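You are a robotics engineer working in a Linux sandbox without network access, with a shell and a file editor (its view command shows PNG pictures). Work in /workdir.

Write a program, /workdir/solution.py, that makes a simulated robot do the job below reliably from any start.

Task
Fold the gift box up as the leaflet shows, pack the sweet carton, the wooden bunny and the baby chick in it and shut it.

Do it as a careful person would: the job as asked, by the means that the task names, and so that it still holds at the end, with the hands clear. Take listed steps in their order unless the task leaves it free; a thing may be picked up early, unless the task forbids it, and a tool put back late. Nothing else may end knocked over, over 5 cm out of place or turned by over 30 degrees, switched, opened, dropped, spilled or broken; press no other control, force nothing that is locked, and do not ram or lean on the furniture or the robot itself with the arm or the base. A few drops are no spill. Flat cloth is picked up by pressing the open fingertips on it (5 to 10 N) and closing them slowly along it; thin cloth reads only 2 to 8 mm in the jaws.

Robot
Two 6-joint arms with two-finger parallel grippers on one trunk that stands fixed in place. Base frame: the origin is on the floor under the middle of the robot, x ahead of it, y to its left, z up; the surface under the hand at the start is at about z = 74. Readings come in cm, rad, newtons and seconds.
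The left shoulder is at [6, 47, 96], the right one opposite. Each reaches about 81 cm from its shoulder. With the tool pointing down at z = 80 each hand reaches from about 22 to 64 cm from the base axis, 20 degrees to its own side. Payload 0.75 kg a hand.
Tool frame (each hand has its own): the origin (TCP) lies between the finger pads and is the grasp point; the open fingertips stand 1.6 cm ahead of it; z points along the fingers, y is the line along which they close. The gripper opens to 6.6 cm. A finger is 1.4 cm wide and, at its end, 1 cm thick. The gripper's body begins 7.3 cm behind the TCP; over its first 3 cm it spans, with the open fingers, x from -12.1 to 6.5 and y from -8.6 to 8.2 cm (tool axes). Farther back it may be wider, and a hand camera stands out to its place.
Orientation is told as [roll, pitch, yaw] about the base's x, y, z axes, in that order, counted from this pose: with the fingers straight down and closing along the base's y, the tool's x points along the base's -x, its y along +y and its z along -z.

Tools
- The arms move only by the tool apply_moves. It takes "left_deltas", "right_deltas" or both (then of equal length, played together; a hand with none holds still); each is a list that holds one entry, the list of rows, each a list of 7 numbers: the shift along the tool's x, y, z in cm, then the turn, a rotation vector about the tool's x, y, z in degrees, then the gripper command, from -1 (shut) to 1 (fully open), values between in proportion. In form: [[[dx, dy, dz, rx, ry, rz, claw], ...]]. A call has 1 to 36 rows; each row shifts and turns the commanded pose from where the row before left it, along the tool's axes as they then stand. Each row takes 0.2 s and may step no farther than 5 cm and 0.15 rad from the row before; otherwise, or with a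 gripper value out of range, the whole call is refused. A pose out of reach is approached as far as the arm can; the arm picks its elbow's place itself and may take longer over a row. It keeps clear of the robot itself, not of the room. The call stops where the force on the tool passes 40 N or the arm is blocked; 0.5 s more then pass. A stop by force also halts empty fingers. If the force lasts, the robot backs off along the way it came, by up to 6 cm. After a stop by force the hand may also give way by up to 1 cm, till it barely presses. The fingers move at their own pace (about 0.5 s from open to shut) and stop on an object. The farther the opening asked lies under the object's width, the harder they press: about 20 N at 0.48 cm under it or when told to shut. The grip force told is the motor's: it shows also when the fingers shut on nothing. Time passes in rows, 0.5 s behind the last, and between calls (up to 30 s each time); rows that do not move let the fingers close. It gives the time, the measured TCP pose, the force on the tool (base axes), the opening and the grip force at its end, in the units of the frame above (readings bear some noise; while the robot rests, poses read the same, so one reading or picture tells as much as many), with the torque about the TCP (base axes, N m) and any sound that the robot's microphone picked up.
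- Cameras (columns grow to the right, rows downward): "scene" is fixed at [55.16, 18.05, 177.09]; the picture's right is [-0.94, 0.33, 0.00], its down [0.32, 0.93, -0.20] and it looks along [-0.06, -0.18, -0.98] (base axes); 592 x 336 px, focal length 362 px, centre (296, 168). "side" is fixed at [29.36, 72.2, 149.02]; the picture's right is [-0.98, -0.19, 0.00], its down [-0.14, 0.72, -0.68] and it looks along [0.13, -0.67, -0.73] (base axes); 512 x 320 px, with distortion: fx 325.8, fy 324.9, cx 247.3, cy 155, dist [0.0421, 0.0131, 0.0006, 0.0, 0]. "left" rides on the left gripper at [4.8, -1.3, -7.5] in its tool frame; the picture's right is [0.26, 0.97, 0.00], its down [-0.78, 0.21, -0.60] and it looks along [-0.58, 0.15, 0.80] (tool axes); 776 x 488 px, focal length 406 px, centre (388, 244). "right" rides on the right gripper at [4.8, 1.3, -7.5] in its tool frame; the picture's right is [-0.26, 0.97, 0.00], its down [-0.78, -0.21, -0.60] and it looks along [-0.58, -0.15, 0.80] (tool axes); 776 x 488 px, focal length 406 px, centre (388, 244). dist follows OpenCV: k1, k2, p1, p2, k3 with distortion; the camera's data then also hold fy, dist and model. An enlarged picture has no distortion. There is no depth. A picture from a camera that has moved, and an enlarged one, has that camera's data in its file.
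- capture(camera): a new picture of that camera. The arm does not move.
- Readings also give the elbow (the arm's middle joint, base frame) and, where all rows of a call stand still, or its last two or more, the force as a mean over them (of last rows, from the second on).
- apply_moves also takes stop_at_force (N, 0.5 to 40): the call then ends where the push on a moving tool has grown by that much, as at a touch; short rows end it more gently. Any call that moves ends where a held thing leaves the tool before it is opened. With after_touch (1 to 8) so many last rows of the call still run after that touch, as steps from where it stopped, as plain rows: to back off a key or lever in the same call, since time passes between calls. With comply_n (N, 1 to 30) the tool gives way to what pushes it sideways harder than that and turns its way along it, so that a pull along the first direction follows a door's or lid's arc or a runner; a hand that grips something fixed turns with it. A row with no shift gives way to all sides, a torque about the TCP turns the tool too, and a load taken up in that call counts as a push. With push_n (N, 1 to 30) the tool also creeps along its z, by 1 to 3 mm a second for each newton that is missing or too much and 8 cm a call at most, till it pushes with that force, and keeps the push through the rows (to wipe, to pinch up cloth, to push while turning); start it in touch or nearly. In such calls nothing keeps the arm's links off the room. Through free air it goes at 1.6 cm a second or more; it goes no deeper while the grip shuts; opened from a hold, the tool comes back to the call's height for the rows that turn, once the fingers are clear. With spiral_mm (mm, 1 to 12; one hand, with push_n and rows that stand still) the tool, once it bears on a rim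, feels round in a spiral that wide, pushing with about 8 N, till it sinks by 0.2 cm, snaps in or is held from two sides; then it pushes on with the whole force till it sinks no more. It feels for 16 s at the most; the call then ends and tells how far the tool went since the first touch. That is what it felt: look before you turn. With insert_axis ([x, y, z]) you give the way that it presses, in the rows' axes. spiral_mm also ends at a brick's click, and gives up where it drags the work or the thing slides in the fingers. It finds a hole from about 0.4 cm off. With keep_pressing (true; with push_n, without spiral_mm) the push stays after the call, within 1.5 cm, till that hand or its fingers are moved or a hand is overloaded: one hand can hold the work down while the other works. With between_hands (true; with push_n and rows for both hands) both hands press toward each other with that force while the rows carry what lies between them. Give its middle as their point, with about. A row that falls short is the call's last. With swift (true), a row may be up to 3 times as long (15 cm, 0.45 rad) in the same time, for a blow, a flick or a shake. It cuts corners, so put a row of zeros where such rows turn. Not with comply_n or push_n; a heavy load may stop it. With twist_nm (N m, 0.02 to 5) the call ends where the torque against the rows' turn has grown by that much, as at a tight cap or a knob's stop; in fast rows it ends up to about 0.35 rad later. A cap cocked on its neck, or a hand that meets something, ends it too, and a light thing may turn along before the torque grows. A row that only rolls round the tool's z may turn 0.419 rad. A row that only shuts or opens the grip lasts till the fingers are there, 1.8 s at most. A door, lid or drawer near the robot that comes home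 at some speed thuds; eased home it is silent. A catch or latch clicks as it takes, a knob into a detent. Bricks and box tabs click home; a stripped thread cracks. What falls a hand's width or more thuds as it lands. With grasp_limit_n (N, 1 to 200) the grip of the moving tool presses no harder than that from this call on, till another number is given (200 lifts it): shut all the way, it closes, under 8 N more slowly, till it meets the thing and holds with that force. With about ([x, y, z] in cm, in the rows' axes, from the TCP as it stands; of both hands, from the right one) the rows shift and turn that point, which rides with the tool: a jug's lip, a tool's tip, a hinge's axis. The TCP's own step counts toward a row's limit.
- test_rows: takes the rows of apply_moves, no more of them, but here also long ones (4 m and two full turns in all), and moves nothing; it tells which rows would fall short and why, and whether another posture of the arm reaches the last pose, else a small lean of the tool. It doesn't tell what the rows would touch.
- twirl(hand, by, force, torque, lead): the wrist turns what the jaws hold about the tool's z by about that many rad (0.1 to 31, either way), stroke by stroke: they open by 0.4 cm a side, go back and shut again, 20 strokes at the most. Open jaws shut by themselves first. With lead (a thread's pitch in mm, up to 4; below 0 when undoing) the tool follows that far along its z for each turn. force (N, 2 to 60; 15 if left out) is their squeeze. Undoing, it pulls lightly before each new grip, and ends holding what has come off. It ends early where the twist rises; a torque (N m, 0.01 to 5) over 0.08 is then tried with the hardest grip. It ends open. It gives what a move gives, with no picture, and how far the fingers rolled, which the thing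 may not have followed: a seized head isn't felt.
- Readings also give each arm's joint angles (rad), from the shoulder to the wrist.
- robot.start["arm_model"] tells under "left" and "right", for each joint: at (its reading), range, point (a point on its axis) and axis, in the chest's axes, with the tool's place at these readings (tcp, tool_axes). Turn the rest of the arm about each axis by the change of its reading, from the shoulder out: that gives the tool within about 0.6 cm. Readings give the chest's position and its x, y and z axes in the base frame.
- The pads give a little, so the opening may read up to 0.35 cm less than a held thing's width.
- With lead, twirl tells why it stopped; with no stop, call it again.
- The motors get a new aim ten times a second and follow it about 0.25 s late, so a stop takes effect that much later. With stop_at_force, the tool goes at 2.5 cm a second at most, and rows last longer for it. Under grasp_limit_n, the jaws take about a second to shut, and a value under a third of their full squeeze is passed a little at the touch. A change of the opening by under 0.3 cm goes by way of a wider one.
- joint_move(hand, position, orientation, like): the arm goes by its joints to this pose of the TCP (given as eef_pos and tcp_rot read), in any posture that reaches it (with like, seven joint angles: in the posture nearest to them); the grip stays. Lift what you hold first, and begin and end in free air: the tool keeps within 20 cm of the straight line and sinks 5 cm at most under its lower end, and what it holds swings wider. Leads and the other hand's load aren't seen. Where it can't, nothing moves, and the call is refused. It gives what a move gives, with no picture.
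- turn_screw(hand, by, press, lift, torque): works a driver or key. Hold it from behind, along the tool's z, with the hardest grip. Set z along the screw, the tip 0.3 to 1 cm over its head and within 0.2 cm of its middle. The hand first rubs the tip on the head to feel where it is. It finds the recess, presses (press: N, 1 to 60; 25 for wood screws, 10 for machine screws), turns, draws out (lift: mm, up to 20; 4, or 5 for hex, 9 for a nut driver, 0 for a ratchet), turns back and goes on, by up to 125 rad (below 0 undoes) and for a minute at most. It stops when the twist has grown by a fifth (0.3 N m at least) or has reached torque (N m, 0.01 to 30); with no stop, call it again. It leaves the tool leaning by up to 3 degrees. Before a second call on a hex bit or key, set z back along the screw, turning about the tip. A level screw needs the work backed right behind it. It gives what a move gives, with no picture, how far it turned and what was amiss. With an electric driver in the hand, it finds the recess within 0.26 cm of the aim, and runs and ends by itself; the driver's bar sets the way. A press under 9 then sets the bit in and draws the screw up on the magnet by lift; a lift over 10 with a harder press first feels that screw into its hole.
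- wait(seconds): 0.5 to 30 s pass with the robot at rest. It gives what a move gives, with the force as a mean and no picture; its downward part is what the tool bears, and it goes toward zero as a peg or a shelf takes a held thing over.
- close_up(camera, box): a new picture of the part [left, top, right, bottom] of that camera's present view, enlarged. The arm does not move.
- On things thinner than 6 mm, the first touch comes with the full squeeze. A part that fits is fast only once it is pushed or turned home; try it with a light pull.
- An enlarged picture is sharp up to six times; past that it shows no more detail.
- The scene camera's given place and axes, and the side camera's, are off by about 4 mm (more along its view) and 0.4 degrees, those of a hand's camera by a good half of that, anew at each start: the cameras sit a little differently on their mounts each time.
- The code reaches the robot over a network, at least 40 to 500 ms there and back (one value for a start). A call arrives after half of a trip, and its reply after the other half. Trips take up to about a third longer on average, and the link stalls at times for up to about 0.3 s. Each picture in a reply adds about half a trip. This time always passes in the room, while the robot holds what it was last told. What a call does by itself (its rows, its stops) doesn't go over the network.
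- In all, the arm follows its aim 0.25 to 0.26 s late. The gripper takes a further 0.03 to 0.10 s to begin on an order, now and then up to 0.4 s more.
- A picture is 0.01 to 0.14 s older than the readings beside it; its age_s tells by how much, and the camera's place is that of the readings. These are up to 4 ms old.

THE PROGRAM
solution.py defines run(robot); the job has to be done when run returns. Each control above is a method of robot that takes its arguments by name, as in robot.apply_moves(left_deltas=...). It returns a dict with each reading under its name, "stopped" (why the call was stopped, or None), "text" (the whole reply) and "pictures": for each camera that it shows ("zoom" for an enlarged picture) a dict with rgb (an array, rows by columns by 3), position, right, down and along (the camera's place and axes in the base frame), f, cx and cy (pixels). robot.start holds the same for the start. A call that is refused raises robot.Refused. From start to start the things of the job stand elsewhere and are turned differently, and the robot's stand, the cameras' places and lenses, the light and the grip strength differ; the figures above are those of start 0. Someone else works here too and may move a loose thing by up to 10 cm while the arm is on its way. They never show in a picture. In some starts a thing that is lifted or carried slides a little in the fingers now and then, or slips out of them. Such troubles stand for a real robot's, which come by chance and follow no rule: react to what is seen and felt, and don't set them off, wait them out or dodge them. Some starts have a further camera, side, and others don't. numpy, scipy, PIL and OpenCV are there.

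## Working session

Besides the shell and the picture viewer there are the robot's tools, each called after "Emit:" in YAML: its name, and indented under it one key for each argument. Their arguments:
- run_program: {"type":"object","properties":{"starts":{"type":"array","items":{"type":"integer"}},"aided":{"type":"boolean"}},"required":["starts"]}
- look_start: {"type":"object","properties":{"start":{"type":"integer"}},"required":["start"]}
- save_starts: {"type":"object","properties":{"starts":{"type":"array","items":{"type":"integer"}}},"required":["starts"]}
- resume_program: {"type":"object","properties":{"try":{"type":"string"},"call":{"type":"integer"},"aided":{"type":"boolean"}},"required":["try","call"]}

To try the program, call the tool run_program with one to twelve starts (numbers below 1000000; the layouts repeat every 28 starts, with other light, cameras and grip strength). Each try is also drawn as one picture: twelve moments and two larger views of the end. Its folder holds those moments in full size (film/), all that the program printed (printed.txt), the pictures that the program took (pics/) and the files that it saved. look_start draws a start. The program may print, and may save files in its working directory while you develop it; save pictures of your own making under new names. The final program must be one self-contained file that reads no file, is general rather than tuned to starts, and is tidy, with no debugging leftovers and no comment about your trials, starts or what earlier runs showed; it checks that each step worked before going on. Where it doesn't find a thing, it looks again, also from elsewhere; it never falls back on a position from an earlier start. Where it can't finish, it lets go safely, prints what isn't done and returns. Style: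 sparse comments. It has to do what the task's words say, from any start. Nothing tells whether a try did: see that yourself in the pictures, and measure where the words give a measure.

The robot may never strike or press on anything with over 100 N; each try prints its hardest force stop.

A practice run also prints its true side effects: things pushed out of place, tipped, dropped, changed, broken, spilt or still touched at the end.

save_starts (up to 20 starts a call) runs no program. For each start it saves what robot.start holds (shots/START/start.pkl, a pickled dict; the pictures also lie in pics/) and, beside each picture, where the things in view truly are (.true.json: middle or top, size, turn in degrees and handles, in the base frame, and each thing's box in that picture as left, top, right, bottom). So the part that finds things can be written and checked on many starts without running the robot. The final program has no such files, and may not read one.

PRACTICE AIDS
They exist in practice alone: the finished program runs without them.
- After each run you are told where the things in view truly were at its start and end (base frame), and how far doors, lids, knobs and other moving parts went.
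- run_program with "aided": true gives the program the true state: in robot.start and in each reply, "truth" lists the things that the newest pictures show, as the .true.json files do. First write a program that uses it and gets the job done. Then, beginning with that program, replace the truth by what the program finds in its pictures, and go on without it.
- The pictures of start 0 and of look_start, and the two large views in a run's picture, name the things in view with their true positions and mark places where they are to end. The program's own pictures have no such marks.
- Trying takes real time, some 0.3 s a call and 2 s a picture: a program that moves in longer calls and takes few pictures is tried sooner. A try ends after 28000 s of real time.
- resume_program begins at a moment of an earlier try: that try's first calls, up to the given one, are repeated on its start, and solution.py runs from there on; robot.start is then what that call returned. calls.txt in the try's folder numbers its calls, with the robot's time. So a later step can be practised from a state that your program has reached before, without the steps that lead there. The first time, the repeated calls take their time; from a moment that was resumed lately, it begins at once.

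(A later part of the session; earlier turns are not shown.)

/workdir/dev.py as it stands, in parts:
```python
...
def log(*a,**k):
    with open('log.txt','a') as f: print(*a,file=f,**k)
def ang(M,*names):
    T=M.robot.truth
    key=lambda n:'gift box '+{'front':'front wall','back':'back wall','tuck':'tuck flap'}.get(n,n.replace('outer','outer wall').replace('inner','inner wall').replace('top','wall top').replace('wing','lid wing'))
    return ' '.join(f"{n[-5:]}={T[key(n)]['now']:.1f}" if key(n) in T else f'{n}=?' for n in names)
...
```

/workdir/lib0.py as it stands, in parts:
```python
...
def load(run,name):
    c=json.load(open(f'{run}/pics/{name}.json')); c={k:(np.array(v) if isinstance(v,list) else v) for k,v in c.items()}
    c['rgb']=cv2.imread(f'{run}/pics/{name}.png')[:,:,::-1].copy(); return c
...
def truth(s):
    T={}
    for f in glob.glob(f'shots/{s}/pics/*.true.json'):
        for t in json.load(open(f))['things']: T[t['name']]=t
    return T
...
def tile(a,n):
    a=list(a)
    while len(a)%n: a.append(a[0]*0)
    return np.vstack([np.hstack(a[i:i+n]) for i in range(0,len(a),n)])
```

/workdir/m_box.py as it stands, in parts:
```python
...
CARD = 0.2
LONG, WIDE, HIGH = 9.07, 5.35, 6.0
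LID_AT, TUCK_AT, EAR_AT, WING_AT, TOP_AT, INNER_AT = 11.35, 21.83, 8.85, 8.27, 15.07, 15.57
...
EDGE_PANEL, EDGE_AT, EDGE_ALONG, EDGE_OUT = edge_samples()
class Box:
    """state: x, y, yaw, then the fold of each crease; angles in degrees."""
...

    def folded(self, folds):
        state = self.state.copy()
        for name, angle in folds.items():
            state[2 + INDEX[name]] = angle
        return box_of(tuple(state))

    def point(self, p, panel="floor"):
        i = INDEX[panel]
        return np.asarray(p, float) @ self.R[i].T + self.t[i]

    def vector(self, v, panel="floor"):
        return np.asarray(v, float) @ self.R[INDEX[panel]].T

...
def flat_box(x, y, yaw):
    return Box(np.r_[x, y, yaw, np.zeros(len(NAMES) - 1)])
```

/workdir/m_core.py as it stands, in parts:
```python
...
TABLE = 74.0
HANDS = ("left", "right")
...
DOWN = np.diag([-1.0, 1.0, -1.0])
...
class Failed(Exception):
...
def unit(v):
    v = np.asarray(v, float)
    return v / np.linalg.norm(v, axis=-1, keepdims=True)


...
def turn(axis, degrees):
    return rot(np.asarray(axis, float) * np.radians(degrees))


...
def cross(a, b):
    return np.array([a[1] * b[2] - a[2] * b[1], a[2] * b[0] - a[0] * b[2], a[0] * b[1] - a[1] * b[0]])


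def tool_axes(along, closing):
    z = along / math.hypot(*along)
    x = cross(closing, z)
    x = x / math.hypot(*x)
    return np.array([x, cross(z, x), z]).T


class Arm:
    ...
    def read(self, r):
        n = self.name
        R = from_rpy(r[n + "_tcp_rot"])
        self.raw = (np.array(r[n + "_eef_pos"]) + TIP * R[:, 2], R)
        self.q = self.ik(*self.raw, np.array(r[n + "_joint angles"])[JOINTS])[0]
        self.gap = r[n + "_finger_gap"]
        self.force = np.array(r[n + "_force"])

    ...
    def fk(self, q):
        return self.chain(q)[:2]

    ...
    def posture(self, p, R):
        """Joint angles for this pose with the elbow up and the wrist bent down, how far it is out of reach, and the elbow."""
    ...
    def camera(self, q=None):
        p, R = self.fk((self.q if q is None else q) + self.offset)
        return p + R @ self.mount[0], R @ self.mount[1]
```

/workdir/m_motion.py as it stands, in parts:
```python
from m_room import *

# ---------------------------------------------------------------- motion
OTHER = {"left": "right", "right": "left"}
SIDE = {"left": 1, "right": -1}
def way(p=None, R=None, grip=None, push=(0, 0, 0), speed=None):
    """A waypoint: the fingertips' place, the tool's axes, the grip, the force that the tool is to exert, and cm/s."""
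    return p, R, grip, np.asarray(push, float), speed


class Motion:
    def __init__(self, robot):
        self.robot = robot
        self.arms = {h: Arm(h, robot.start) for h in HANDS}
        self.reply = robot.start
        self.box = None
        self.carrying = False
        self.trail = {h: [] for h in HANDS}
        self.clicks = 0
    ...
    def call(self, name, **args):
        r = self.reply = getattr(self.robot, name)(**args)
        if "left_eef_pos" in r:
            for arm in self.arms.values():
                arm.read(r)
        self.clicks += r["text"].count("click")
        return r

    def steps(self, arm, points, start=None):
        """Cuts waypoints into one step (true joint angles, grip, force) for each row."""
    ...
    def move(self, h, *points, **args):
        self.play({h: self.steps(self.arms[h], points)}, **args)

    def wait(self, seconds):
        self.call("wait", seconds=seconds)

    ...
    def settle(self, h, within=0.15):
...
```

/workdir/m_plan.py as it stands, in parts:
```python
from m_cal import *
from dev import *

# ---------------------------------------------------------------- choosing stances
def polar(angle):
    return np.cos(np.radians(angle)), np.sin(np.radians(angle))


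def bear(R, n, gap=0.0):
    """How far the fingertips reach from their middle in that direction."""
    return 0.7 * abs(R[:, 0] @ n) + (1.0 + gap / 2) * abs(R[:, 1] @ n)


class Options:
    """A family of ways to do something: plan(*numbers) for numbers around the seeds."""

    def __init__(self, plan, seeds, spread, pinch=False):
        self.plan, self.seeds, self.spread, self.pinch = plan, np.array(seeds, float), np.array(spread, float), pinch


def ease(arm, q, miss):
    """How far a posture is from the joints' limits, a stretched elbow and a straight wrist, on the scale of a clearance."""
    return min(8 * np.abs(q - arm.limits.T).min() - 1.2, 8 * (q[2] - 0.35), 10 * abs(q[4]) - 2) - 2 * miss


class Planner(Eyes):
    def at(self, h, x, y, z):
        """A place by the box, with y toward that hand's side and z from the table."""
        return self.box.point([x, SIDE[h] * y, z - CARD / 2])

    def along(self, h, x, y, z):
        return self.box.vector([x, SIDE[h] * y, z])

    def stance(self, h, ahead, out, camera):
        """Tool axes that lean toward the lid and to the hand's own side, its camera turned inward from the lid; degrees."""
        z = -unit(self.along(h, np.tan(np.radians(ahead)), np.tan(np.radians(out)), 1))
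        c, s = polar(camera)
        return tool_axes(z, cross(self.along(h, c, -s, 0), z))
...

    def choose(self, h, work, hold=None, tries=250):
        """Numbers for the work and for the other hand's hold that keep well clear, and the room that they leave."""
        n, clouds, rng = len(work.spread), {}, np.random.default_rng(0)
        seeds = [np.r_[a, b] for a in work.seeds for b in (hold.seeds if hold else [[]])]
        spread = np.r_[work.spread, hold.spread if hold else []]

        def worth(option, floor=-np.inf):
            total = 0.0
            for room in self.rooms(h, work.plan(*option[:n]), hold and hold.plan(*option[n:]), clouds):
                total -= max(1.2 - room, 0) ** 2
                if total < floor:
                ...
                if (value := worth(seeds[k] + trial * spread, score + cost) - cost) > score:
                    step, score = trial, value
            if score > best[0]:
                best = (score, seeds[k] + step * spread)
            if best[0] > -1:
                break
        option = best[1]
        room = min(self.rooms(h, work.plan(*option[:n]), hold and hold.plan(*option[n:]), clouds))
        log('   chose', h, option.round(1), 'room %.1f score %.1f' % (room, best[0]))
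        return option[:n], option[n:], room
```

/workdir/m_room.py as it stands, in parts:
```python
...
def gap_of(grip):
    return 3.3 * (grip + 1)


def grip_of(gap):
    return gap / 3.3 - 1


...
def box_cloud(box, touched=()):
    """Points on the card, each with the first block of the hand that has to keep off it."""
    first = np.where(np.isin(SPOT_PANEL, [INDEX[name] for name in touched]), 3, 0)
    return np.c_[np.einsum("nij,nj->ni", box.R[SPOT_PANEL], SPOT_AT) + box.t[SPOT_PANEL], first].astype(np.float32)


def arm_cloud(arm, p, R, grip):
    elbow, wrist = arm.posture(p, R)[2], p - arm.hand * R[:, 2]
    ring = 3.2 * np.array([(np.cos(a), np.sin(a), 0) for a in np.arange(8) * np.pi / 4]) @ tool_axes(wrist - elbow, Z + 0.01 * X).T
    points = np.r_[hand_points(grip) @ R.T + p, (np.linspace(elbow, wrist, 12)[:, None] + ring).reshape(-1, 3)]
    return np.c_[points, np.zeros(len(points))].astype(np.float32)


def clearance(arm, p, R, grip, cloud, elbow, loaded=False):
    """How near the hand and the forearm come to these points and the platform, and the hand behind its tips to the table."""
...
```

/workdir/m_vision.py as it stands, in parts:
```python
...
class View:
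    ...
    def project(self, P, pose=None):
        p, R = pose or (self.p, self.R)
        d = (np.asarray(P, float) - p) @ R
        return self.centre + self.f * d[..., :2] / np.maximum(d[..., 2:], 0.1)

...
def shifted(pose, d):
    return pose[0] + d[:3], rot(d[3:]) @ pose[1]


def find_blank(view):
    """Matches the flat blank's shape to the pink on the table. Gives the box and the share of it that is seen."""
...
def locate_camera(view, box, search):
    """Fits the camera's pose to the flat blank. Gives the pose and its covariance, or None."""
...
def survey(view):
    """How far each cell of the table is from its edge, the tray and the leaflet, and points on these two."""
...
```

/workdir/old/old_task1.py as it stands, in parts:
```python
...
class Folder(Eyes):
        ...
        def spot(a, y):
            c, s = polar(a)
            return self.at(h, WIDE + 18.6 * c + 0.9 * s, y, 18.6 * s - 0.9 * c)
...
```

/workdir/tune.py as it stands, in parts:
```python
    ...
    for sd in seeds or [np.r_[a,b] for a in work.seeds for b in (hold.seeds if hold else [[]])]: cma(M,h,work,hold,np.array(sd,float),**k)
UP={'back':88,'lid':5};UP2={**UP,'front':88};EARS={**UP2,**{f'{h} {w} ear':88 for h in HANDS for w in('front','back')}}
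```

View /workdir/v/a.png

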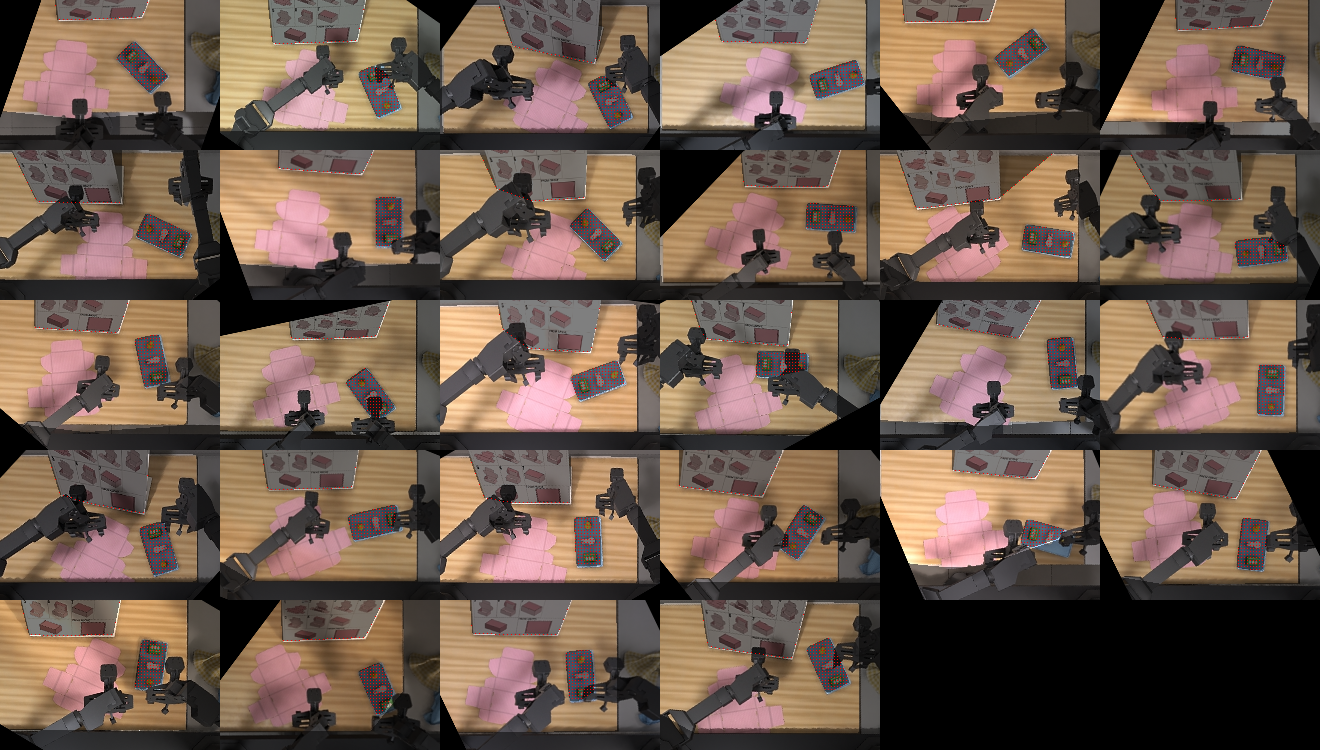

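```bash
cd /workdir && cat > m_cal.py <<'E'
from m_motion import *

# ---------------------------------------------------------------- calibration
VIEWPOINTS = [(45, -10, 0, 33), (10, -15, 25, 33), (45, 10, 15, 30), (85, 5, -10, 33), (110, -15, -25, 33), (60, -25, -25, 30), (30, -20, -15, 36), (0, 5, 30, 30)]


def pose_error(a, b):
    return np.r_[a[0] - b[0], cv2.Rodrigues(a[1] @ b[1].T)[0].ravel()]


def adjust(arms, scene, box, sightings):
    """Fits the joints' offsets, the cameras' mounts and the blank's place to camera poses seen in the blank's frame.

    A sighting is (camera, joint readings, pose, covariance). Gives the scene camera's pose and the blank."""
    noise = np.diag([0.03] * 3 + [0.001] * 3) ** 2
    whiten = [np.linalg.inv(np.linalg.cholesky(s[3] + noise)) for s in sightings]
    spread = np.r_[np.tile([0.02, 0.02, 0.03, 0.06, 0.06, 0.06], 2), np.tile([0.15] * 3 + [0.004] * 3, 2), [0.5] * 3, [0.007] * 3, 5, 5, 10]

    def parts(x):
        x = x * spread
        mounts = {h: shifted(arms[h].told_mount, d) for h, d in zip(HANDS, x[12:24].reshape(2, 6))}
        return dict(zip(HANDS, x[:12].reshape(2, 6))), mounts, shifted(scene, x[24:30]), box.state[:3] + x[30:]

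    def residuals(x):
        offsets, mounts, fixed, (bx, by, yaw) = parts(x)
        back, out = turn(Z, box.state[2] - yaw), []
        for (name, q, seen, _), W in zip(sightings, whiten):
            p, R = fixed
            if name in arms:
                p, R = arms[name].fk(q + offsets[name])
                p, R = p + R @ mounts[name][0], R @ mounts[name][1]
            out.append(W @ pose_error((back @ (p - [bx, by, 0]) + [*box.state[:2], 0], back @ R), seen))
        return np.r_[np.concatenate(out), x]

    fit = least_squares(residuals, np.zeros(len(spread)))
    offsets, mounts, fixed, place = parts(least_squares(residuals, fit.x, loss="soft_l1", f_scale=2.0).x)
    for h, arm in arms.items():
        arm.offset, arm.mount = offsets[h], mounts[h]
    return fixed, flat_box(*place)


class Eyes(Motion):
    def __init__(self, robot):
        super().__init__(robot)
        self.lens = View(robot.start["pictures"]["scene"])
        self.scene = self.lens.p, self.lens.R
        self.free = None
        self.parked = {}

    def picture(self, h):
        return View(self.call("capture", camera=h)["pictures"][h], self.arms[h].camera())

    def zoom(self, points):
        """An enlarged picture of the scene camera that holds these points."""
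        size, uv = self.lens.size, self.lens.project(points, self.scene)
        lo, hi = uv.min(0) - 6, uv.max(0) + 6
        span = size * np.clip(((hi - lo) / size).max(), 1 / 6, 1)
        lo = np.clip((lo + hi - span) / 2, 0, size - span)
        return View(self.call("close_up", camera="scene", box=[int(round(v)) for v in (*lo, *(lo + span))])["pictures"]["zoom"], self.scene)

    def overview(self):
        return self.zoom([(x, y, TABLE) for x in (16, 74) for y in (-48, 46)])

    def travel(self, h, *pose, **args):
        self.parked.pop(h, None)
        super().travel(h, *pose, **args)

    def rest(self, h):
        """Takes a hand out of the way and out of the scene camera's view of the table."""
        if self.parked.get(h) != "rest":
            self.travel(h, np.array([24, SIDE[h] * 54, 100.0]), turn(Z, -SIDE[h] * 20) @ DOWN)
            self.parked[h] = "rest"

    def watch(self, h):
        """Takes a hand aside, with its camera on the box."""
        if self.parked.get(h) != "watch":
            arm, middle = self.arms[h], np.array([*self.box.state[:2], TABLE + 4])
            eye = middle + [-5, SIDE[h] * 30, 24]
            along = unit(middle + 2 * X - eye)
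            right = unit(cross(along, Z))
            R = turn(right, -7) @ np.array([right, cross(along, right), along]).T @ arm.mount[1].T
            self.travel(h, eye - R @ arm.mount[0], R, 1)
            self.parked[h] = "watch"

    def viewpoint(self, h, yaw, lean, roll, distance):
        """A pose from which the hand's camera looks at the blank's middle."""
        arm, s = self.arms[h], SIDE[h]
        R = turn(Z, -s * yaw) @ turn(Y, -lean) @ turn(X, -s * roll) @ DOWN
        aim = R @ arm.mount[1] @ unit([0, -0.15, 1])
        p = self.box.point([5, 0, 0]) - distance * aim - R @ arm.mount[0]
        return p + Z * max(0, TABLE + 12 - p[2]), R

    def sightings(self, h):
        arm, found = self.arms[h], []
        for spec in VIEWPOINTS:
            p, R = self.viewpoint(h, *spec)
            if ease(arm, *arm.posture(p, R)[:2]) > 0 and clearance(arm, p, R, 1, self.things, arm.posture(p, R)[2]) > 3:
                self.travel(h, p, R, 1)
                if seen := locate_camera(self.picture(h), self.box, 100):
                    found.append((h, arm.q.copy(), *seen))
        self.rest(h)
        return found

    def calibrate(self):
        """Finds the blank and learns from it where the hands and cameras truly are."""
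        for h in HANDS:
            self.rest(h)
        for _ in range(4):
            view = self.overview()
            self.free, self.things = survey(view)
            self.box, share = find_blank(view)
            if share < 0.6:
                continue
            before = locate_camera(self.zoom(self.box.point(EDGE_AT)), self.box, 20)
            found = [self.sightings(h) for h in HANDS]
            after = locate_camera(self.zoom(self.box.point(EDGE_AT)), self.box, 20)
            if before and after and min(map(len, found)) > 2 and np.linalg.norm(before[0][0] - after[0][0]) < 1.5:
                self.scene, self.box = adjust(self.arms, self.scene, self.box, [("scene", None, *before), ("scene", None, *after), *found[0], *found[1]])
                self.free, self.things = survey(self.overview())
                return
        raise Failed("the flat box is not to be seen")
E
python - <<'E'
s=open('/workdir/m_motion.py').read()
s=s.replace('from m_room import *','from m_room import *\nfrom m_vision import *')
s=s.replace('''class Motion:''','''def ease(arm, q, miss):
    """How far a posture is from the joints' limits, a stretched elbow and a straight wrist, on the scale of a clearance."""
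    return min(8 * np.abs(q - arm.limits.T).min() - 1.2, 8 * (q[2] - 0.35), 10 * abs(q[4]) - 2) - 2 * miss


class Motion:''')
open('/workdir/m_motion.py','w').write(s)
s=open('/workdir/m_plan.py').read()
s=s.replace('from dev import *\n','')
a=s.index('class Options');b=s.index('class Planner')
s=s[:a]+'''class Options:
    """A family of ways to do something: plan(*numbers) for numbers around the seeds."""

    def __init__(self, plan, seeds, spread):
        self.plan, self.seeds, self.spread = plan, np.array(seeds, float), np.array(spread, float)


class Hold(Options):
    """Ways to hold the box while the other hand works: by a pinch or a touch, and with a force downward."""

    def __init__(self, kind, plan, seeds, spread, force, pinch=False):
        super().__init__(plan, seeds, spread)
        self.kind, self.force, self.pinch = kind, force, pinch


class Step(Options):
    """Ways for a hand to do a piece of work: act(*numbers) does it and gives the creases that it has worked on, with their likely folds."""

    def __init__(self, h, plan, seeds, spread, act, hold=None):
        super().__init__(plan, seeds, spread)
        self.h, self.act, self.hold = h, act, hold


'''+s[b:]
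s=s.replace('''    def choose(self, h, work, hold=None, tries=250):
        """Numbers for the work and for the other hand's hold that keep well clear, and the room that they leave."""
        n, clouds, rng = len(work.spread), {}, np.random.default_rng(0)''','''    def choose(self, work, hold=None, tries=250):
        """The room that the best numbers found for a step and for the other hand's hold leave, and these numbers."""
        h, n, clouds, rng = work.h, len(work.spread), {}, np.random.default_rng(0)''')
s=s.replace('''        log('   chose', h, option.round(1), 'room %.1f score %.1f' % (room, best[0]))
        return option[:n], option[n:], room''','''        return room, option[:n], option[n:]''')
open('/workdir/m_plan.py','w').write(s)
E
cat > m_task.py <<'E'
from m_plan import *

# ---------------------------------------------------------------- folding
PRELOAD = 4.5


def rim_stance(p, inward, edge, tilt, lean, camera):
    """The pose with the lowest corner of the shut fingers' back at p, facing an edge of the card.

    The tool tilts along the edge and leans away from the card; its camera looks along the edge (1) or against it (-1)."""
    R = tool_axes(-Z, cross(camera * edge, -Z))
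    R = turn(cross(inward, Z), lean) @ turn(cross(Z, edge), tilt) @ turn(cross(edge, inward), 12) @ R
    return p - R[:, 1] * np.sign(R[:, 1] @ inward) - 0.7 * R[:, 0] * np.sign(R[:, 0] @ edge), R


def side_wall(h):
    return tuple(f"{h} {part}" for part in ("outer", "top", "inner", "front ear", "back ear"))


class Folder(Planner):
    def pressing(self, kind, g, seeds, spread, force, grip=-1, limit=6.5):
        """Ways to press the blank on the table: a place and a stance."""
        def plan(x, y, *stance):
            R = self.stance(g, *stance)
            return way(self.at(g, x, min(y, limit), CARD) + Z * bear(R, Z, gap_of(grip)), R, grip), ("floor", *side_wall(g)[:3])
        return Hold(kind, plan, seeds, spread, force)

    def on_floor(self, g):
        return self.pressing("floor", g, [(0, 1, -25, 25, 30), (0, 4, -25, 45, 80)], (1.5, 2, 8, 8, 20), 18)

    def on_flap(self, g):
        return self.pressing("flap", g, [(0, 18.5, 0, 17, -90), (0, 18.5, 0, 35, 90)], (0, 0.5, 0, 8, 0), 14, 1, 19.5)

    def on_front(self, g):
        """Ways to pinch the standing front wall."""
        def plan(y, out, camera):
            R = self.stance(g, 0, out, camera)
            return way(self.box.folded({"front": 91}).point([-WIDE - 3.6, SIDE[g] * min(y, 5.5), 0], "front"), R, grip_of(3)), ("front",)
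        return Hold("front", plan, [(2.8, 35, -90), (4, 30, 90), (1.4, 33, -90)], (1, 7, 0), 7, pinch=True)

    def on_tuck(self, g):
        """Ways to pinch the standing tuck flap."""
        def plan(out, aside, camera):
            c, s = polar(out)
            R = tool_axes(self.box.vector([-c, -SIDE[g] * s, 0], "tuck"), self.box.vector([0, 0, -SIDE[g] * camera], "tuck"))
            return way(self.box.point([TUCK_AT + 2.0, SIDE[g] * aside, 0], "tuck"), R, 0), ("tuck", "lid")
        return Hold("tuck", plan, [(35, 4, 1), (55, 5, 1), (55, 5, -1)], (12, 0.5, 0), 2, pinch=True)

    def behind(self, g):
        """Ways to set a finger behind the box, so that it can't slide away."""
        def plan(y, height, *stance):
            R, n = self.stance(g, *stance), -self.box.vector(Z, "back")
            return way(self.box.point([WIDE + height, SIDE[g] * y, 0], "back") + n * (0.1 + bear(R, n)), R, -1), ("back", "lid")
        return Hold("behind", plan, [(3, 3.5, 45, 65, camera) for camera in (0, 90, 180)], (1, 0.5, 8, 6, 30), 0)

    def catch_edge(self, h, p, R, inward):
        """Sets the shut fingertips on the table and slides them to p, against an edge. Gives how far from p it was felt."""
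        arm = self.arms[h]
        self.travel(h, p - 1.3 * inward + Z, R, -1)
        self.settle(h)
        self.move(h, way(p - 1.3 * inward, speed=3), way(push=-5 * Z))
        error = (arm.pose[0] - p) * Z
        self.move(h, way(p + error, push=PRELOAD * inward - 5 * Z, speed=2), *[way(push=PRELOAD * inward - f * Z) for f in (4, 3, 2)])
        error = error + np.interp((arm.pose[0] - p) @ inward, (-1.3, -0.4, 0, 0.6), (-0.9, 0, 0, 0.6)) * inward
        self.move(h, way(p + error, push=PRELOAD * inward - 1.5 * Z))
        return error

    def lift_back(self, h):
        """Raises back wall, lid and tuck flap as one, by the flap's side edge."""
        inward, ahead = self.along(h, 0, -1, 0), self.box.vector(X)

        def pose(a, tilt):
            c, s = polar(a)
            ce, se = polar(a + min(a / 4, 3))
            R = turn(self.box.vector([ce, 0, se]), -SIDE[h] * np.interp(a, (0, 3, 20, 36), (-1, 12, 15, 35))) @ self.stance(h, -tilt, 0, -12)
            return self.at(h, WIDE + 17.7 * c, 7.84, 17.7 * s) - R[:, 1] * np.sign(R[:, 1] @ inward) + 0.7 * R[:, 0] * np.sign(R[:, 0] @ ahead), R

        def plan(tilt):
            raised = [self.box.folded({"back": a, "lid": 9 * (a > 0)}) for a in (0, 18, 38, 85)]
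            return [(way(*pose(a, tilt), -1), box, ("tuck", "lid")) for a, box in zip((0, 20, 44), raised)] + [(None, raised[3], ())]

        def act(tilt):
            error = self.catch_edge(h, *pose(0, tilt), inward)

            def arc(*angles):
                return [way(pose(a, tilt)[0] + error, pose(a, tilt)[1], push=PRELOAD * inward, speed=12) for a in angles]
            self.move(h, *arc(0.6, 1.6, 3, 6, 10, 15, 20, 25, 30, 35, 40, 44))
            self.wait(6)
            self.move(h, *arc(36, 28), way(), way(pose(28, tilt)[0] - 3 * inward))
            return {"back": 18, "lid": 4}
        return Step(h, plan, [(14,)], (4,), act, self.on_floor(OTHER[h]))

    def bend_back(self, h, angle):
        """Hooks the shut fingers behind the tuck flap and bends the back wall over."""
        now = self.box["back"]
        start = max(now - 14, 5)

        def pose(a, y, *option):
            c, s = polar(a)
            stance = (np.interp(a, (start, angle), ends) for ends in zip(option[:3], option[3:]))
            return self.at(h, WIDE + 17.8 * c + 0.9 * s, y, 17.8 * s - 0.9 * c), self.stance(h, *stance)

        def plan(*option):
            return [(way(*pose(start, 10.5, *option), -1), self.box, ())] + \
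                   [(way(*pose(a + 6, 5, *option), -1), self.box.folded({"back": a, "lid": 9}), ("tuck", "lid")) for a in np.linspace(now + 10, angle, 5)]

        def act(*option):
            deep, rest = 7.84 - min(2.84, 17.8 * np.radians(now - start) * 0.8), max(0.6 * angle - 14, start)
            self.travel(h, *pose(start, 10.5, *option), -1)
            self.move(h, way(*pose(start, deep, *option), speed=8), *[way(*pose(a, 5, *option), speed=12) for a in np.linspace(start, angle + 6, 14)[1:]])
            self.wait(8 if angle > 100 else 5)
            self.move(h, *[way(*pose(a, 5, *option), speed=12) for a in np.linspace(angle, rest, 8)], way(*pose(rest, 11, *option)))
            return {"back": 0.58 * angle, "lid": 5}
        if now < 40:
            return Step(h, plan, [(0, 48, 90, 0, 48, 90)], (8, 2, 15, 8, 6, 20), act, self.on_floor(OTHER[h]))
        return Step(h, plan, [(0, 40, 60, 0, 20, 30), (0, 40, 0, 0, 25, 0)], (8, 4, 25, 8, 8, 25), act, self.on_flap(OTHER[h]))

    def carry(self, h, place):
        """Moves the box by its standing tuck flap."""
        boxes = [Box(np.r_[at, self.box.state[3:]]) for at in np.linspace(self.box.state[:3], place, 7)]

        def pose(box, out, aside, back=0.0):
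            c, s = polar(out)
            R = tool_axes(box.vector([-c, -SIDE[h] * s, 0], "tuck"), box.vector([0, 0, -SIDE[h]], "tuck"))
            return box.point([TUCK_AT + 1.0, SIDE[h] * aside, 0], "tuck") - back * R[:, 2], R

        def plan(*option):
            return [(way(*pose(box, *option), 0), box, ("tuck", "lid")) for box in boxes[::3]]

        def act(*option):
            path = [pose(box, *option) for box in boxes]
            self.travel(h, *pose(self.box, *option, 7), 1)
            self.confirm()
            self.move(h, way(*path[0], speed=8), way(grip=-1), way(), way(), way())
            self.carrying = True
            self.move(h, *[way(p + 3 * Z, R, speed=6) for p, R in path], way(), way())
            self.carrying, self.box = False, boxes[-1]
            self.move(h, way(*path[-1], speed=4), way(), way(grip=1), way(), way(), way(*pose(self.box, *option, 7), speed=8))
            return {}
        return Step(h, plan, [(30, 4), (55, 5)], (12, 0.5), act)

    def lift_front(self, h):
        """Raises the front wall by its edge."""
        forward, edge = self.box.vector(X), self.along(h, 0, 1, 0)

        def pose(a, aside, tilt, camera):
            c, s = polar(a)
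            r = np.interp(a, (20, 45), (5.98, 4.8))
            return rim_stance(self.at(h, -WIDE - r * c - 0.1 * s, aside, r * s), forward, edge, tilt, np.interp(a, (0, 10, 50), (-1, 11, 14)), camera)

        def plan(*option):
            return [(way(*pose(a, *option), -1), self.box.folded({"front": a}), ("front",)) for a in (0, 12, 50, 95)]

        def act(*option):
            error = self.catch_edge(h, *pose(0, *option), forward)

            def arc(angles, speed):
                return [way(pose(a, *option)[0] + error, pose(a, *option)[1], push=np.interp(a, (40, 70), (PRELOAD, 0)) * forward, speed=speed) for a in angles]
            self.move(h, *arc((2, 5, 10, 17, 25, 33, 42), 8))
            self.move(h, *arc(np.linspace(50, 100, 7), 6))
            self.wait(5)
            self.move(h, way(self.at(h, -9, option[0], 5.2), speed=8), way(self.at(h, -9.5, option[0], 7)))
            return {"front": 50}
        hold = self.pressing("far floor", OTHER[h], [(2, 3, -22, 30, 182)], (0.7, 0.5, 7, 7, 20), 18)
        return Step(h, plan, [(3.5, 11, 1), (3.5, 11, -1)], (0.4, 3, 0), act, hold)

    def bend(self, h, name, spot, angle, seeds, spread, hold):
        """Pushes a panel over at a spot on its back and keeps it there a while, so that it springs back to stand square."""
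        now = self.box[name]

        def pose(a, *option):
            R = self.stance(h, *(np.interp(a, (45, 148), ends) for ends in zip(option[:3], option[-3:])))
            box = self.box.folded({name: a})
            n = -box.vector(Z, name)
            return box.point([spot[0], SIDE[h] * spot[1], 0], name) + n * (0.1 + bear(R, n)), R

        def plan(*option):
            return [(way(*pose(now - 22, *option), -1), self.box, ())] + [(way(*pose(a, *option), -1), self.box.folded({name: a}), (name,)) for a in np.linspace(now, angle, 7)]

        def act(*option):
            self.travel(h, *pose(now - 22, *option), -1)
            self.move(h, *[way(*pose(a, *option), speed=6) for a in np.linspace(now - 22, angle, 18)[1:]])
            self.wait(8)
            self.move(h, *[way(*pose(a, *option), speed=8) for a in np.linspace(angle, 67, 7)[1:]])
            return {name: 0.59 * angle}
        return Step(h, plan, seeds, spread, act, hold)

    def bend_front(self, h, angle):
        return self.bend(h, "front", (-WIDE - 4.8, 2.2), angle, [(-22, 12, 90)], (6, 8, 20), self.on_flap(OTHER[h]))

    def fold_ear(self, h, wall, angle):
        x, seeds = (8.3, [(3, 45, 82, -24, 59, 70)]) if wall == "back" else (-8.3, [(-15, 8, 135, -7, 9, 185), (-18, 38, 40, -12, 62, 76)])
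        return self.bend(h, f"{h} {wall} ear", (x, EAR_AT + 3.9), angle, seeds, (10, 10, 30) * 2, self.on_front(OTHER[h]))

    def fold_wing(self, h, angle):
        seeds = [(4, 68, 150, -50, 69, 182), (5, 60, 85, -45, 59, -80)]
        return self.bend(h, f"{h} wing", (16.8, WING_AT + 4.1), angle, seeds, (10, 8, 30) * 2, self.on_tuck(OTHER[h]))

    def square_back(self, h):
        """Pulls the back wall upright by its ear."""
        name = f"{h} back ear"
        boxes = [self.box.folded({"back": a, name: 90}) for a in (self.box["back"], 90)]

        def pose(box, tilt, camera, back=0):
            R = self.stance(h, 90 - box["back"] - tilt, 0, camera)
            return box.point([8.4, SIDE[h] * (EAR_AT + 3.6), 0], name) - back * R[:, 2], R

        def plan(*option):
            return [(way(*pose(box, *option), grip_of(2)), box, (name, f"{h} front ear")) for box in boxes]

        def act(*option):
            self.travel(h, *pose(boxes[0], *option, 5), grip_of(3))
            self.move(h, way(*pose(boxes[0], *option), speed=6), *[way(grip=-1)] * 4)
            self.move(h, way(*pose(boxes[1], *option), push=-4 * Z, speed=2), *[way(push=-4 * Z)] * 15)
            self.move(h, way(), *[way(grip=grip_of(3))] * 3, way(*pose(boxes[1], *option, 5), speed=8))
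            return {"back": 85, name: 90}
        return Step(h, plan, [(45, 0), (38, 180)], (6, 0), act, self.on_front(OTHER[h]))

    def rolled(self, h, outer, over):
        top = min(0.7 * over, 90)
        return self.box.folded({f"{h} outer": outer, f"{h} top": top, f"{h} inner": over - top})

    def lift_side(self, h):
        """Bends a side flap's free end up by its edge."""
        inward, edge = self.along(h, 0, -1, 0), -self.box.vector(X)

        def pose(a, x, tilt):
            c, s = polar(a)
            return rim_stance(self.at(h, x, 15.4 + 5.98 * c, 5.98 * s), inward, edge, np.interp(a, (2, 20), (7, tilt)), np.interp(a, (0, 9, 33), (-1, 12, 25)), -1)

        def plan(*option):
            return [(way(*pose(a, *option), -1), self.rolled(h, 0, a), (f"{h} inner",)) for a in (0, 20, 33, 62)]

        def act(*option):
            error = self.catch_edge(h, *pose(0, *option), inward)
            self.move(h, *[way(pose(a, *option)[0] + error, pose(a, *option)[1], push=-PRELOAD * self.along(h, 0, *polar(a)), speed=8) for a in (2, 5, 9, 19, 33, 48, 62)])
            self.wait(4)
            self.move(h, way(*pose(45, *option), speed=8), way(pose(30, *option)[0] - 3 * inward))
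            return {f"{h} top": 5, f"{h} inner": 23}
        return Step(h, plan, [(0, 0)], (0.4, 5), act, self.on_front(OTHER[h]))

    def on_side(self, h, box, lean, gap, reach, x, tilt):
        """The pose with the inner finger on the back of a side wall's free end, that far from its crease."""
        inward, inner = self.along(h, 0, -1, 0), f"{h} inner"
        R = turn(cross(inward, Z), lean) @ self.stance(h, -tilt, 0, 0)
        n, out = -box.vector(Z, inner), -R[:, 1] * np.sign(R[:, 1] @ inward)
        under = (5.8 - reach) * np.tan(np.radians(np.clip(90 - lean - box[f"{h} outer"] - box.over(h), 0, 35)))
        p = box.point([x, SIDE[h] * (INNER_AT + reach), 0], inner) + n * (0.1 + under + bear(R, n, -1)) + (0.5 + gap / 2) * out
        return p, R, grip_of(gap)

    def raise_side(self, h):
        """Gets under a side wall's lifted end and pushes the wall up against the ears."""
        inward, over = self.along(h, 0, -1, 0), self.box.over(h)
        boxes = [self.rolled(h, *a) for a in ((10, over + 28), (24, max(over + 28, 54)), (44, 63), (66, 68), (89, 80), (62, 62), (40, 36))]

        def entry(x, tilt, late):
            R = self.on_side(h, self.box, 28, 0, 0, x, tilt)[1]
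            edges = [self.rolled(h, 0, over + a).point([x, SIDE[h] * 21.4, 0], f"{h} inner") for a in (0, 10, 22)]
            under = R[:, 2] * min(edges[0][2] - TABLE - 0.65, 1.6) / -R[2, 2] - R[:, 1] * np.sign(R[:, 1] @ inward) + 0.3 * inward
            return [way(edges[0] + under - 1.8 * inward, R, -1)] + [way(edge + under, speed=4) for edge in edges]

        def course(x, tilt, late):
            return [way(*self.on_side(h, box, lean, 0, reach, x, np.interp(box[f"{h} outer"], (0, 90), (tilt, late))), speed=6)
                    for box, lean, reach in zip(boxes, (28, 26, 22, 20, 20, 20, 22), (3.6, 3, 2.8, 2.6, 2.6, 2.6, 2.6))]

        def plan(*option):
            return [(point, box, side_wall(h)) for point, box in zip(entry(*option)[:1] + course(*option), [self.box] + boxes)]

        def act(*option):
            self.travel(h, *entry(*option)[0][:3])
            self.move(h, *entry(*option), *course(*option)[:5], *[way()] * 15)
            self.move(h, *course(*option)[5:])
            return {f"{h} outer": 48, f"{h} top": 10, f"{h} inner": 28}
        return Step(h, plan, [(0, 0, 28)], (0.4, 5, 4), act, self.on_front(OTHER[h]))

    def roll_side(self, h):
        """Rolls a raised side wall over the ears and draws its tabs into their slots between the fingers."""
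        outer, over = self.box[f"{h} outer"], self.box.over(h)
        # the outer wall's and the rolled-over part's angles, the tool's lean and opening, and the finger's place on the inner wall
        course = [(outer, over, 16, 3, 1.2), (outer + 4, over + 16, 16, 3, 1.2), (75, over + 18, 14, 3, 1.2), (91, over + 20, 12, 3, 1.3)]
        if over > 75:
            course = [(a, over + b, 20, 2.3, 1.8) for a, b in ((outer, 0), (outer + 4, 4), (80, 6), (91, 10))]
        course += [c for c in [(90, 110, 8, 2.8, 1.6), (90, 135, 4, 2.4, 2.0), (90, 155, 2, 2, 2.4)] if c[1] > over + 25] + [(90, 170, 0, 1.5, 2.6), (90, 180, 0, 0.7, 2.5)]
        boxes = [self.box] + [self.rolled(h, *c[:2]).folded({"lid": -5}) for c in course[1:]]

        def path(x, tilt, late):
            poses = [self.on_side(h, box, *c[2:], x, np.interp(c[0], (50, 90), (tilt, late))) for box, c in zip(boxes, course)]
            return [(poses[0][0] - 2 * self.box.vector(Z, f"{h} inner"), *poses[0][1:])] + poses

        def plan(*option):
            return [(way(*pose), box, side_wall(h)) for pose, box in zip(path(*option), [self.box] + boxes)]

        def act(*option):
            poses = path(*option)
            p, R, _ = poses[-1]
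            self.travel(h, *poses[0])
            self.move(h, *[way(*pose, speed=5) for pose in poses[1:5]])
            for pose in poses[5:-1]:
                self.move(h, way(*pose, speed=2), *[way()] * 5)
            self.wait(3)
            for lift in (0.3, 0.7, 1.2):
                self.move(h, way(p + lift * Z, R, -1, speed=1), *[way()] * 5, grasp_limit_n=10)
                if self.arms[h].gap < 0.8:
                    break
            if self.arms[h].gap < 1.3:
                self.move(h, way(), way(), way(p - 0.9 * Z, push=-6 * Z, speed=2), way(push=-6 * Z), grasp_limit_n=3)
            self.move(h, way(grip=grip_of(2.5), push=-3 * Z), way(), way(p - 4.5 * R[:, 2], speed=8), grasp_limit_n=200)
            return {f"{h} outer": 90, f"{h} top": 88, f"{h} inner": 92}
        return Step(h, plan, [(0.8, 20, 31)], (0.3, 6, 2), act, self.on_front(OTHER[h]))

    def click_side(self, h):
        """Presses a rolled wall down till its tabs click."""
        def pose(x, *stance):
            R = self.stance(h, *stance)
            return self.at(h, x, 8.85, HIGH + 0.3) + Z * bear(R, Z), R

        def plan(*option):
            return [(way(*pose(*option), -1), self.box, side_wall(h)[:3])]

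        def act(*option):
            p, R = pose(*option)
            self.travel(h, p + 1.5 * Z, R, -1)
            self.move(h, way(p, speed=3), way(push=-6 * Z), way(push=-14 * Z), *[way(push=-23 * Z)] * 3)
            self.move(h, way(), way(p + 3 * Z, speed=8))
            return {f"{h} outer": 90, f"{h} top": 90, f"{h} inner": 90}
        return Step(h, plan, [(0, -14, 4, 180), (0, -33, 4, 0)], (0.3, 6, 2, 8), act, self.on_front(OTHER[h]))

    def fold_tuck(self, h, angle):
        """Pinches the tuck flap from the side and turns it about its crease."""
        now, left = self.box["tuck"], self.box.folded({"tuck": 0.6 * angle})

        def bent(a):
            return self.box.folded({"tuck": a, "lid": self.box["lid"] + min((a - now) / 2, 9)})

        def pose(box, slant, camera, back=0.0):
            c, s = polar(slant)
            R = tool_axes(box.vector([-s, -SIDE[h] * c, 0], "tuck"), box.vector([0, 0, camera], "tuck"))
            return box.point([TUCK_AT + 2.8, SIDE[h] * 5.8, 0], "tuck") - back * R[:, 2], R

        def plan(*option):
            boxes = [bent(a) for a in np.linspace(now, angle, 5)]
            return [(way(*pose(self.box, *option, 5), 0), self.box, ("tuck",))] + [(way(*pose(box, *option), -0.9), box, ("tuck", f"{h} wing")) for box in boxes]

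        def act(*option):
            self.travel(h, *pose(self.box, *option, 5), 0.3)
            self.move(h, way(*pose(self.box, *option), speed=6), *[way(grip=-1)] * 4)
            self.move(h, *[way(*pose(bent(a), *option), speed=5) for a in np.linspace(now, angle, 12)[1:]])
            self.wait(7)
            self.move(h, way(*pose(bent(0.8 * angle), *option), speed=5), way(*pose(left, *option)), *[way(grip=-0.4)] * 3, way(*pose(left, *option, 6), speed=8))
            return {"tuck": 0.59 * angle}
        return Step(h, plan, [(17, 1), (17, -1)], (10, 0), act, self.behind(OTHER[h]))

    def shut_lid(self, h):
        """Brings the lid down with a finger on the tuck flap, which it bends in, and then with the other one on the lid."""
        back, tuck, total = self.box["back"], self.box["tuck"], self.box["back"] + self.box["lid"]
        course = [(total, tuck - 25), (total, tuck), (total + 14, tuck + 16)] + [c for c in [(122, 98), (138, 112), (148, 113), (157, 111)] if c[0] > total + 18]
        boxes, ends = ([self.box.folded({"lid": a - back, "tuck": t}) for a, t in part] for part in (course, ((167, 100), (180, 90))))

        def path(y, out, first, last, camera):
            poses = []
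            for box, (a, _) in zip(boxes, course):
                R, n = self.stance(h, np.interp(a, (100, 150), (first, last)), out, camera), -box.vector(Z, "tuck")
                rear = R[:, 1] * np.sign(R[:, 1] @ self.box.vector(X))
                p = box.point([TUCK_AT + 2.7, SIDE[h] * y, 0], "tuck") + n * (0.1 + 0.7 * abs(R[:, 0] @ n) + max(n @ rear, 0))
                poses.append((p + 2.25 * rear, R, grip_of(4.5)))
            return poses + [(box.point([TUCK_AT - 4.2, SIDE[h] * y, 0], "lid") + Z * (0.1 + 0.7 * abs(R[2, 0])) - 3.2 * rear, R, grip_of(6.4)) for box in ends]

        def plan(*option):
            return [(way(*pose), box, ("tuck", "lid")) for pose, box in zip(path(*option), [self.box] + boxes[1:] + ends)]

        def act(*option):
            poses = path(*option)
            self.travel(h, *poses[0])
            for pose in poses[1:]:
                self.move(h, way(*pose, speed=4))
            self.move(h, way(push=-6 * Z), way(push=-10 * Z))
            self.wait(10)
            self.move(h, way(poses[-1][0] + 5 * Z, speed=5))
            return {"lid": 178 - back, "tuck": 90}
        return Step(h, plan, [(0, 25, 0, -12, 90), (0, 25, 0, -12, -90)], (1, 8, 8, 4, 0), act, self.behind(OTHER[h]))
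E
python - <<'E'
s=open('/workdir/m_box.py').read()
s=s.replace('''    def folded(self, folds):''','''    def over(self, side):
        """How far a side's inner wall is rolled over its outer wall."""
        return self[f"{side} top"] + self[f"{side} inner"]

    def placed(self, place):
        return Box(np.r_[place, self.state[3:]])

    def folded(self, folds):''')
open('/workdir/m_box.py','w').write(s)
s=open('/workdir/m_task.py').read()
s=s.replace("boxes = [Box(np.r_[at, self.box.state[3:]]) for at in np.linspace(self.box.state[:3], place, 7)]","boxes = [self.box.placed(at) for at in np.linspace(self.box.state[:3], place, 7)]")
open('/workdir/m_task.py','w').write(s)
E
```

```text
(no output)
```

```bash
cd /workdir && cat > off.py <<'E'
"""offline planning helpers"""
import sys,os,pickle,time;sys.path.insert(0,'/workdir')
os.environ['OMP_NUM_THREADS']=os.environ['OPENBLAS_NUM_THREADS']='1'
from m_task import *
from lib0 import truth
np.set_printoptions(precision=1,suppress=True,linewidth=200)
class R0:
    Refused=Exception
    def __init__(s,n): s.start=pickle.load(open(f'/workdir/shots/{n}/start.pkl','rb'))
def setup(n=5,things=False,cls=Folder):
    M=cls(R0(n));b=truth(n)['gift box'];M.box=flat_box(*b['centre'][:2],b['yaw']+90)
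    if things: M.free,M.things=survey(M.lens)
    for h,a in M.arms.items():
        a.q=a.q_goal=a.posture(np.array([24,SIDE[h]*54,100.]),turn(Z,-SIDE[h]*20)@DOWN)[0]
    return M
def who(self,arm,p,R,grip,box,touched):
    e=arm.posture(p,R)[2];c=box_cloud(box,touched)
    cs={n:clearance(arm,p,R,grip,c[SPOT_PANEL==i],e) for i,n in enumerate(NAMES)}
    cs['env']=clearance(arm,p,R,grip,self.things[:0],e)-.002
    cs['things']=clearance(arm,p,R,grip,self.things,e)-.001
    w=min(cs,key=cs.get);return '%.1f%s'%(cs[w],w.replace('left ','l').replace('right ','r').replace(' ','')) if cs[w]<.6 else ''
def es(arm,q,miss,*_):
    if miss>.02: return ' X%.1f'%miss
    lim=np.minimum(q-arm.limits[:,0],arm.limits[:,1]-q)
    return (' L%d'%lim.argmin() if lim.min()<.22 else '')+(' q2=%.2f'%q[2] if q[2]<.42 else '')+(' S%.2f'%q[4] if abs(q[4])<.25 else '')
def explain(self,h,stages,held):
    arm=self.arms[h];other=self.arms[OTHER[h]];o=[];rest=(*other.goal,other.grip);head=''
    if held:
        rest,borne=held[0][:3],held[1];head='H'+es(other,*other.posture(*rest[:2]))
    for pt,box,touched in filter(None,stages):
        if not pt: o.append('h:'+(who(self,other,*rest,box,borne) if held else ''));continue
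        p,R,grip=pt[:3]
        q,miss,e=arm.posture(p,R)
        c=clearance(arm,p,R,grip,arm_cloud(other,*rest),e);w=who(self,arm,p,R,grip,box,touched)
        hw=who(self,other,*rest,box,borne) if held else ''
        o.append(w+es(arm,q,miss)+(' %.1farm'%c if c<.6 and c<clearance(arm,p,R,grip,self.things,e) else '')+(' H:'+hw if hw else ''))
    return head+' '+'|'.join(o)
def test(M,step,why=False):
    room,a,b=M.choose(step,step.hold)
    if why: print('  %.1f'%room,a,b,explain(M,step.h,step.plan(*a),step.hold and step.hold.plan(*b)))
    return room
UP={'back':85,'lid':5};UP2={**UP,'front':88};EARS={**UP2,**{f'{h} {w} ear':88 for h in HANDS for w in('front','back')}}
def side(h,o,t,i): return {f'{h} outer':o,f'{h} top':t,f'{h} inner':i}
RD={**EARS,**side('right',90,90,90)};DONE={**RD,**side('left',90,90,90)};WINGS={**DONE,'left wing':92,'right wing':92}
MAIN={'lf':({'back':81,'lid':5},lambda M:M.lift_front('left')),'bb':({'back':81,'lid':5,'front':50},lambda M:M.bend_back('left',150)),
'bf':({**UP,'front':50},lambda M:M.bend_front('left',147)),'lbe':(UP2,lambda M:M.fold_ear('left','back',148)),
'lfe':({**UP2,'left back ear':88},lambda M:M.fold_ear('left','front',152)),
'rbe':({**UP2,'left back ear':88,'left front ear':88},lambda M:M.fold_ear('right','back',148)),
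'rfe':({**EARS,'right front ear':0},lambda M:M.fold_ear('right','front',152)),'sq':({**EARS,'back':75},lambda M:M.square_back('right'))}
for h,B in(('right',EARS),('left',RD)):
    MAIN[h[0]+'li']=(B,lambda M,h=h:M.lift_side(h));MAIN[h[0]+'ra']=({**B,**side(h,0,5,23)},lambda M,h=h:M.raise_side(h))
    MAIN[h[0]+'ro']=({**B,**side(h,48,10,28)},lambda M,h=h:M.roll_side(h));MAIN[h[0]+'cl']=({**B,**side(h,90,80,100)},lambda M,h=h:M.click_side(h))
LID={'lw':(DONE,lambda M:M.fold_wing('left',155)),'rw':({**DONE,'left wing':92},lambda M:M.fold_wing('right',155)),
'tu':(WINGS,lambda M:M.fold_tuck('right',95)),'sh':({**WINGS,'tuck':56},lambda M:M.shut_lid('right'))}
def row(M,place,steps,why=False):
    o=[]
    for k,(f,s) in steps.items():
        M.box=flat_box(*place).folded(f)
        if why: print(k,end='')
        o.append(test(M,s(M),why))
    print('%-14s'%(place,),' '.join('%4.1f'%v for v in o),flush=True)
def head(steps): print(' '*14,' '.join('%4s'%k for k in steps))
E
cat > g1.py <<'E'
from off import *
for n in range(int(sys.argv[1]),28,2):
    M=setup(n,True);b=M.box;o=[];t=time.time()
    for f,s in(({},lambda h:M.lift_back(h)),({'back':18,'lid':4},lambda h:M.bend_back(h,88)),({'back':50,'lid':5},lambda h:M.bend_back(h,138)),({'back':81,'lid':5},lambda h:M.carry(h,(40.5,10,0)))):
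        M.box=b.folded(f);r=test(M,s('left'));o.append('%4.1f'%r+('/%4.1f'%test(M,s('right')) if r<.3 else ' '*5))
    print('%2d'%n,b.state[:3],*o,'%.0fs'%(time.time()-t),flush=True)
E
(python g1.py 0 > /tmp/a0 & python g1.py 1 > /tmp/a1; wait); sort -n /tmp/a0 /tmp/a1
```

```text
 0 [36.9 21.  -6. ]  0.7       0.7       1.8       2.7      1s
 1 [ 32.3  12.7 -12. ]  1.0       0.7       1.3       2.7      1s
 2 [ 28.3   2.4 -25. ] -0.3/ 0.9 -0.3/ 0.8 -1.8/ 1.8  2.7      5s
 3 [ 32.3   2.9 -15. ]  0.2/ 0.9  0.2/ 0.9  0.8       2.7      3s
 4 [36.9 14.2 -1. ]  0.9       0.9       1.8       2.7      0s
 5 [34.9  8.1  3. ]  1.1       0.9       1.8       2.7      0s
 6 [26.1  3.2 -4. ] -0.9/ 0.5 -1.1/-0.2 -0.0/ 1.8  2.7      7s
 7 [37.9 15.8 -8. ]  1.0       0.2/-0.5  1.1       2.7      2s
 8 [ 25.9   2.6 -20. ]  0.5       0.0/-0.0 -2.1/ 1.8  2.7      5s
 9 [ 35.7  10.9 -17. ]  0.6       0.2/ 0.9  0.8       2.7      1s
10 [30.8 11.4 31. ]  0.9       0.9       1.3       2.6      0s
11 [31.2  9.9 -9. ]  0.8       0.4       1.3       2.7      2s
12 [38.  19.7  5. ]  0.8       0.6       1.7       2.7      0s
13 [33.5 16.  14. ]  1.0       0.9       1.8       2.7      0s
14 [ 28.5   5.3 -22. ]  0.6       0.2/-0.0 -1.1/ 1.8  2.7      4s
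15 [30.1 15.3 16. ]  1.1       1.0       1.5       2.7      0s
16 [ 33.9   8.1 -23. ]  0.4       0.2/ 1.0  0.1/ 1.8  2.7      4s
17 [32.6  5.6 20. ]  1.0       1.1       1.8       2.7      0s
18 [ 25.2   8.6 -27. ] -0.3/ 1.0 -0.8/ 0.9 -3.6/ 1.0  2.7      6s
19 [33.7 10.3 22. ]  0.9       1.1       1.8       2.7      0s
20 [ 25.9  13.3 -10. ] -0.5/-0.4 -1.3/ 0.9 -1.2/ 1.7  2.7      7s
21 [ 33.1  17.9 -10. ]  1.1       0.6       1.3       2.7      1s
22 [38.1 10.8  7. ]  0.9       0.9       1.8       2.7      0s
23 [37.1 17.2  8. ]  0.9       0.8       1.8       2.7      0s
24 [ 36.8  11.9 -24. ]  0.4       0.1/ 0.9  0.3       2.7      3s
25 [35.7 19.3 24. ]  0.8       0.8      -0.1/-5.8  2.7      2s
26 [ 33.   20.3 -11. ]  0.8       0.8       1.2       2.7      1s
27 [24.3 15.5  9. ]  0.3       0.3/-1.4  1.4       2.7      4s
```

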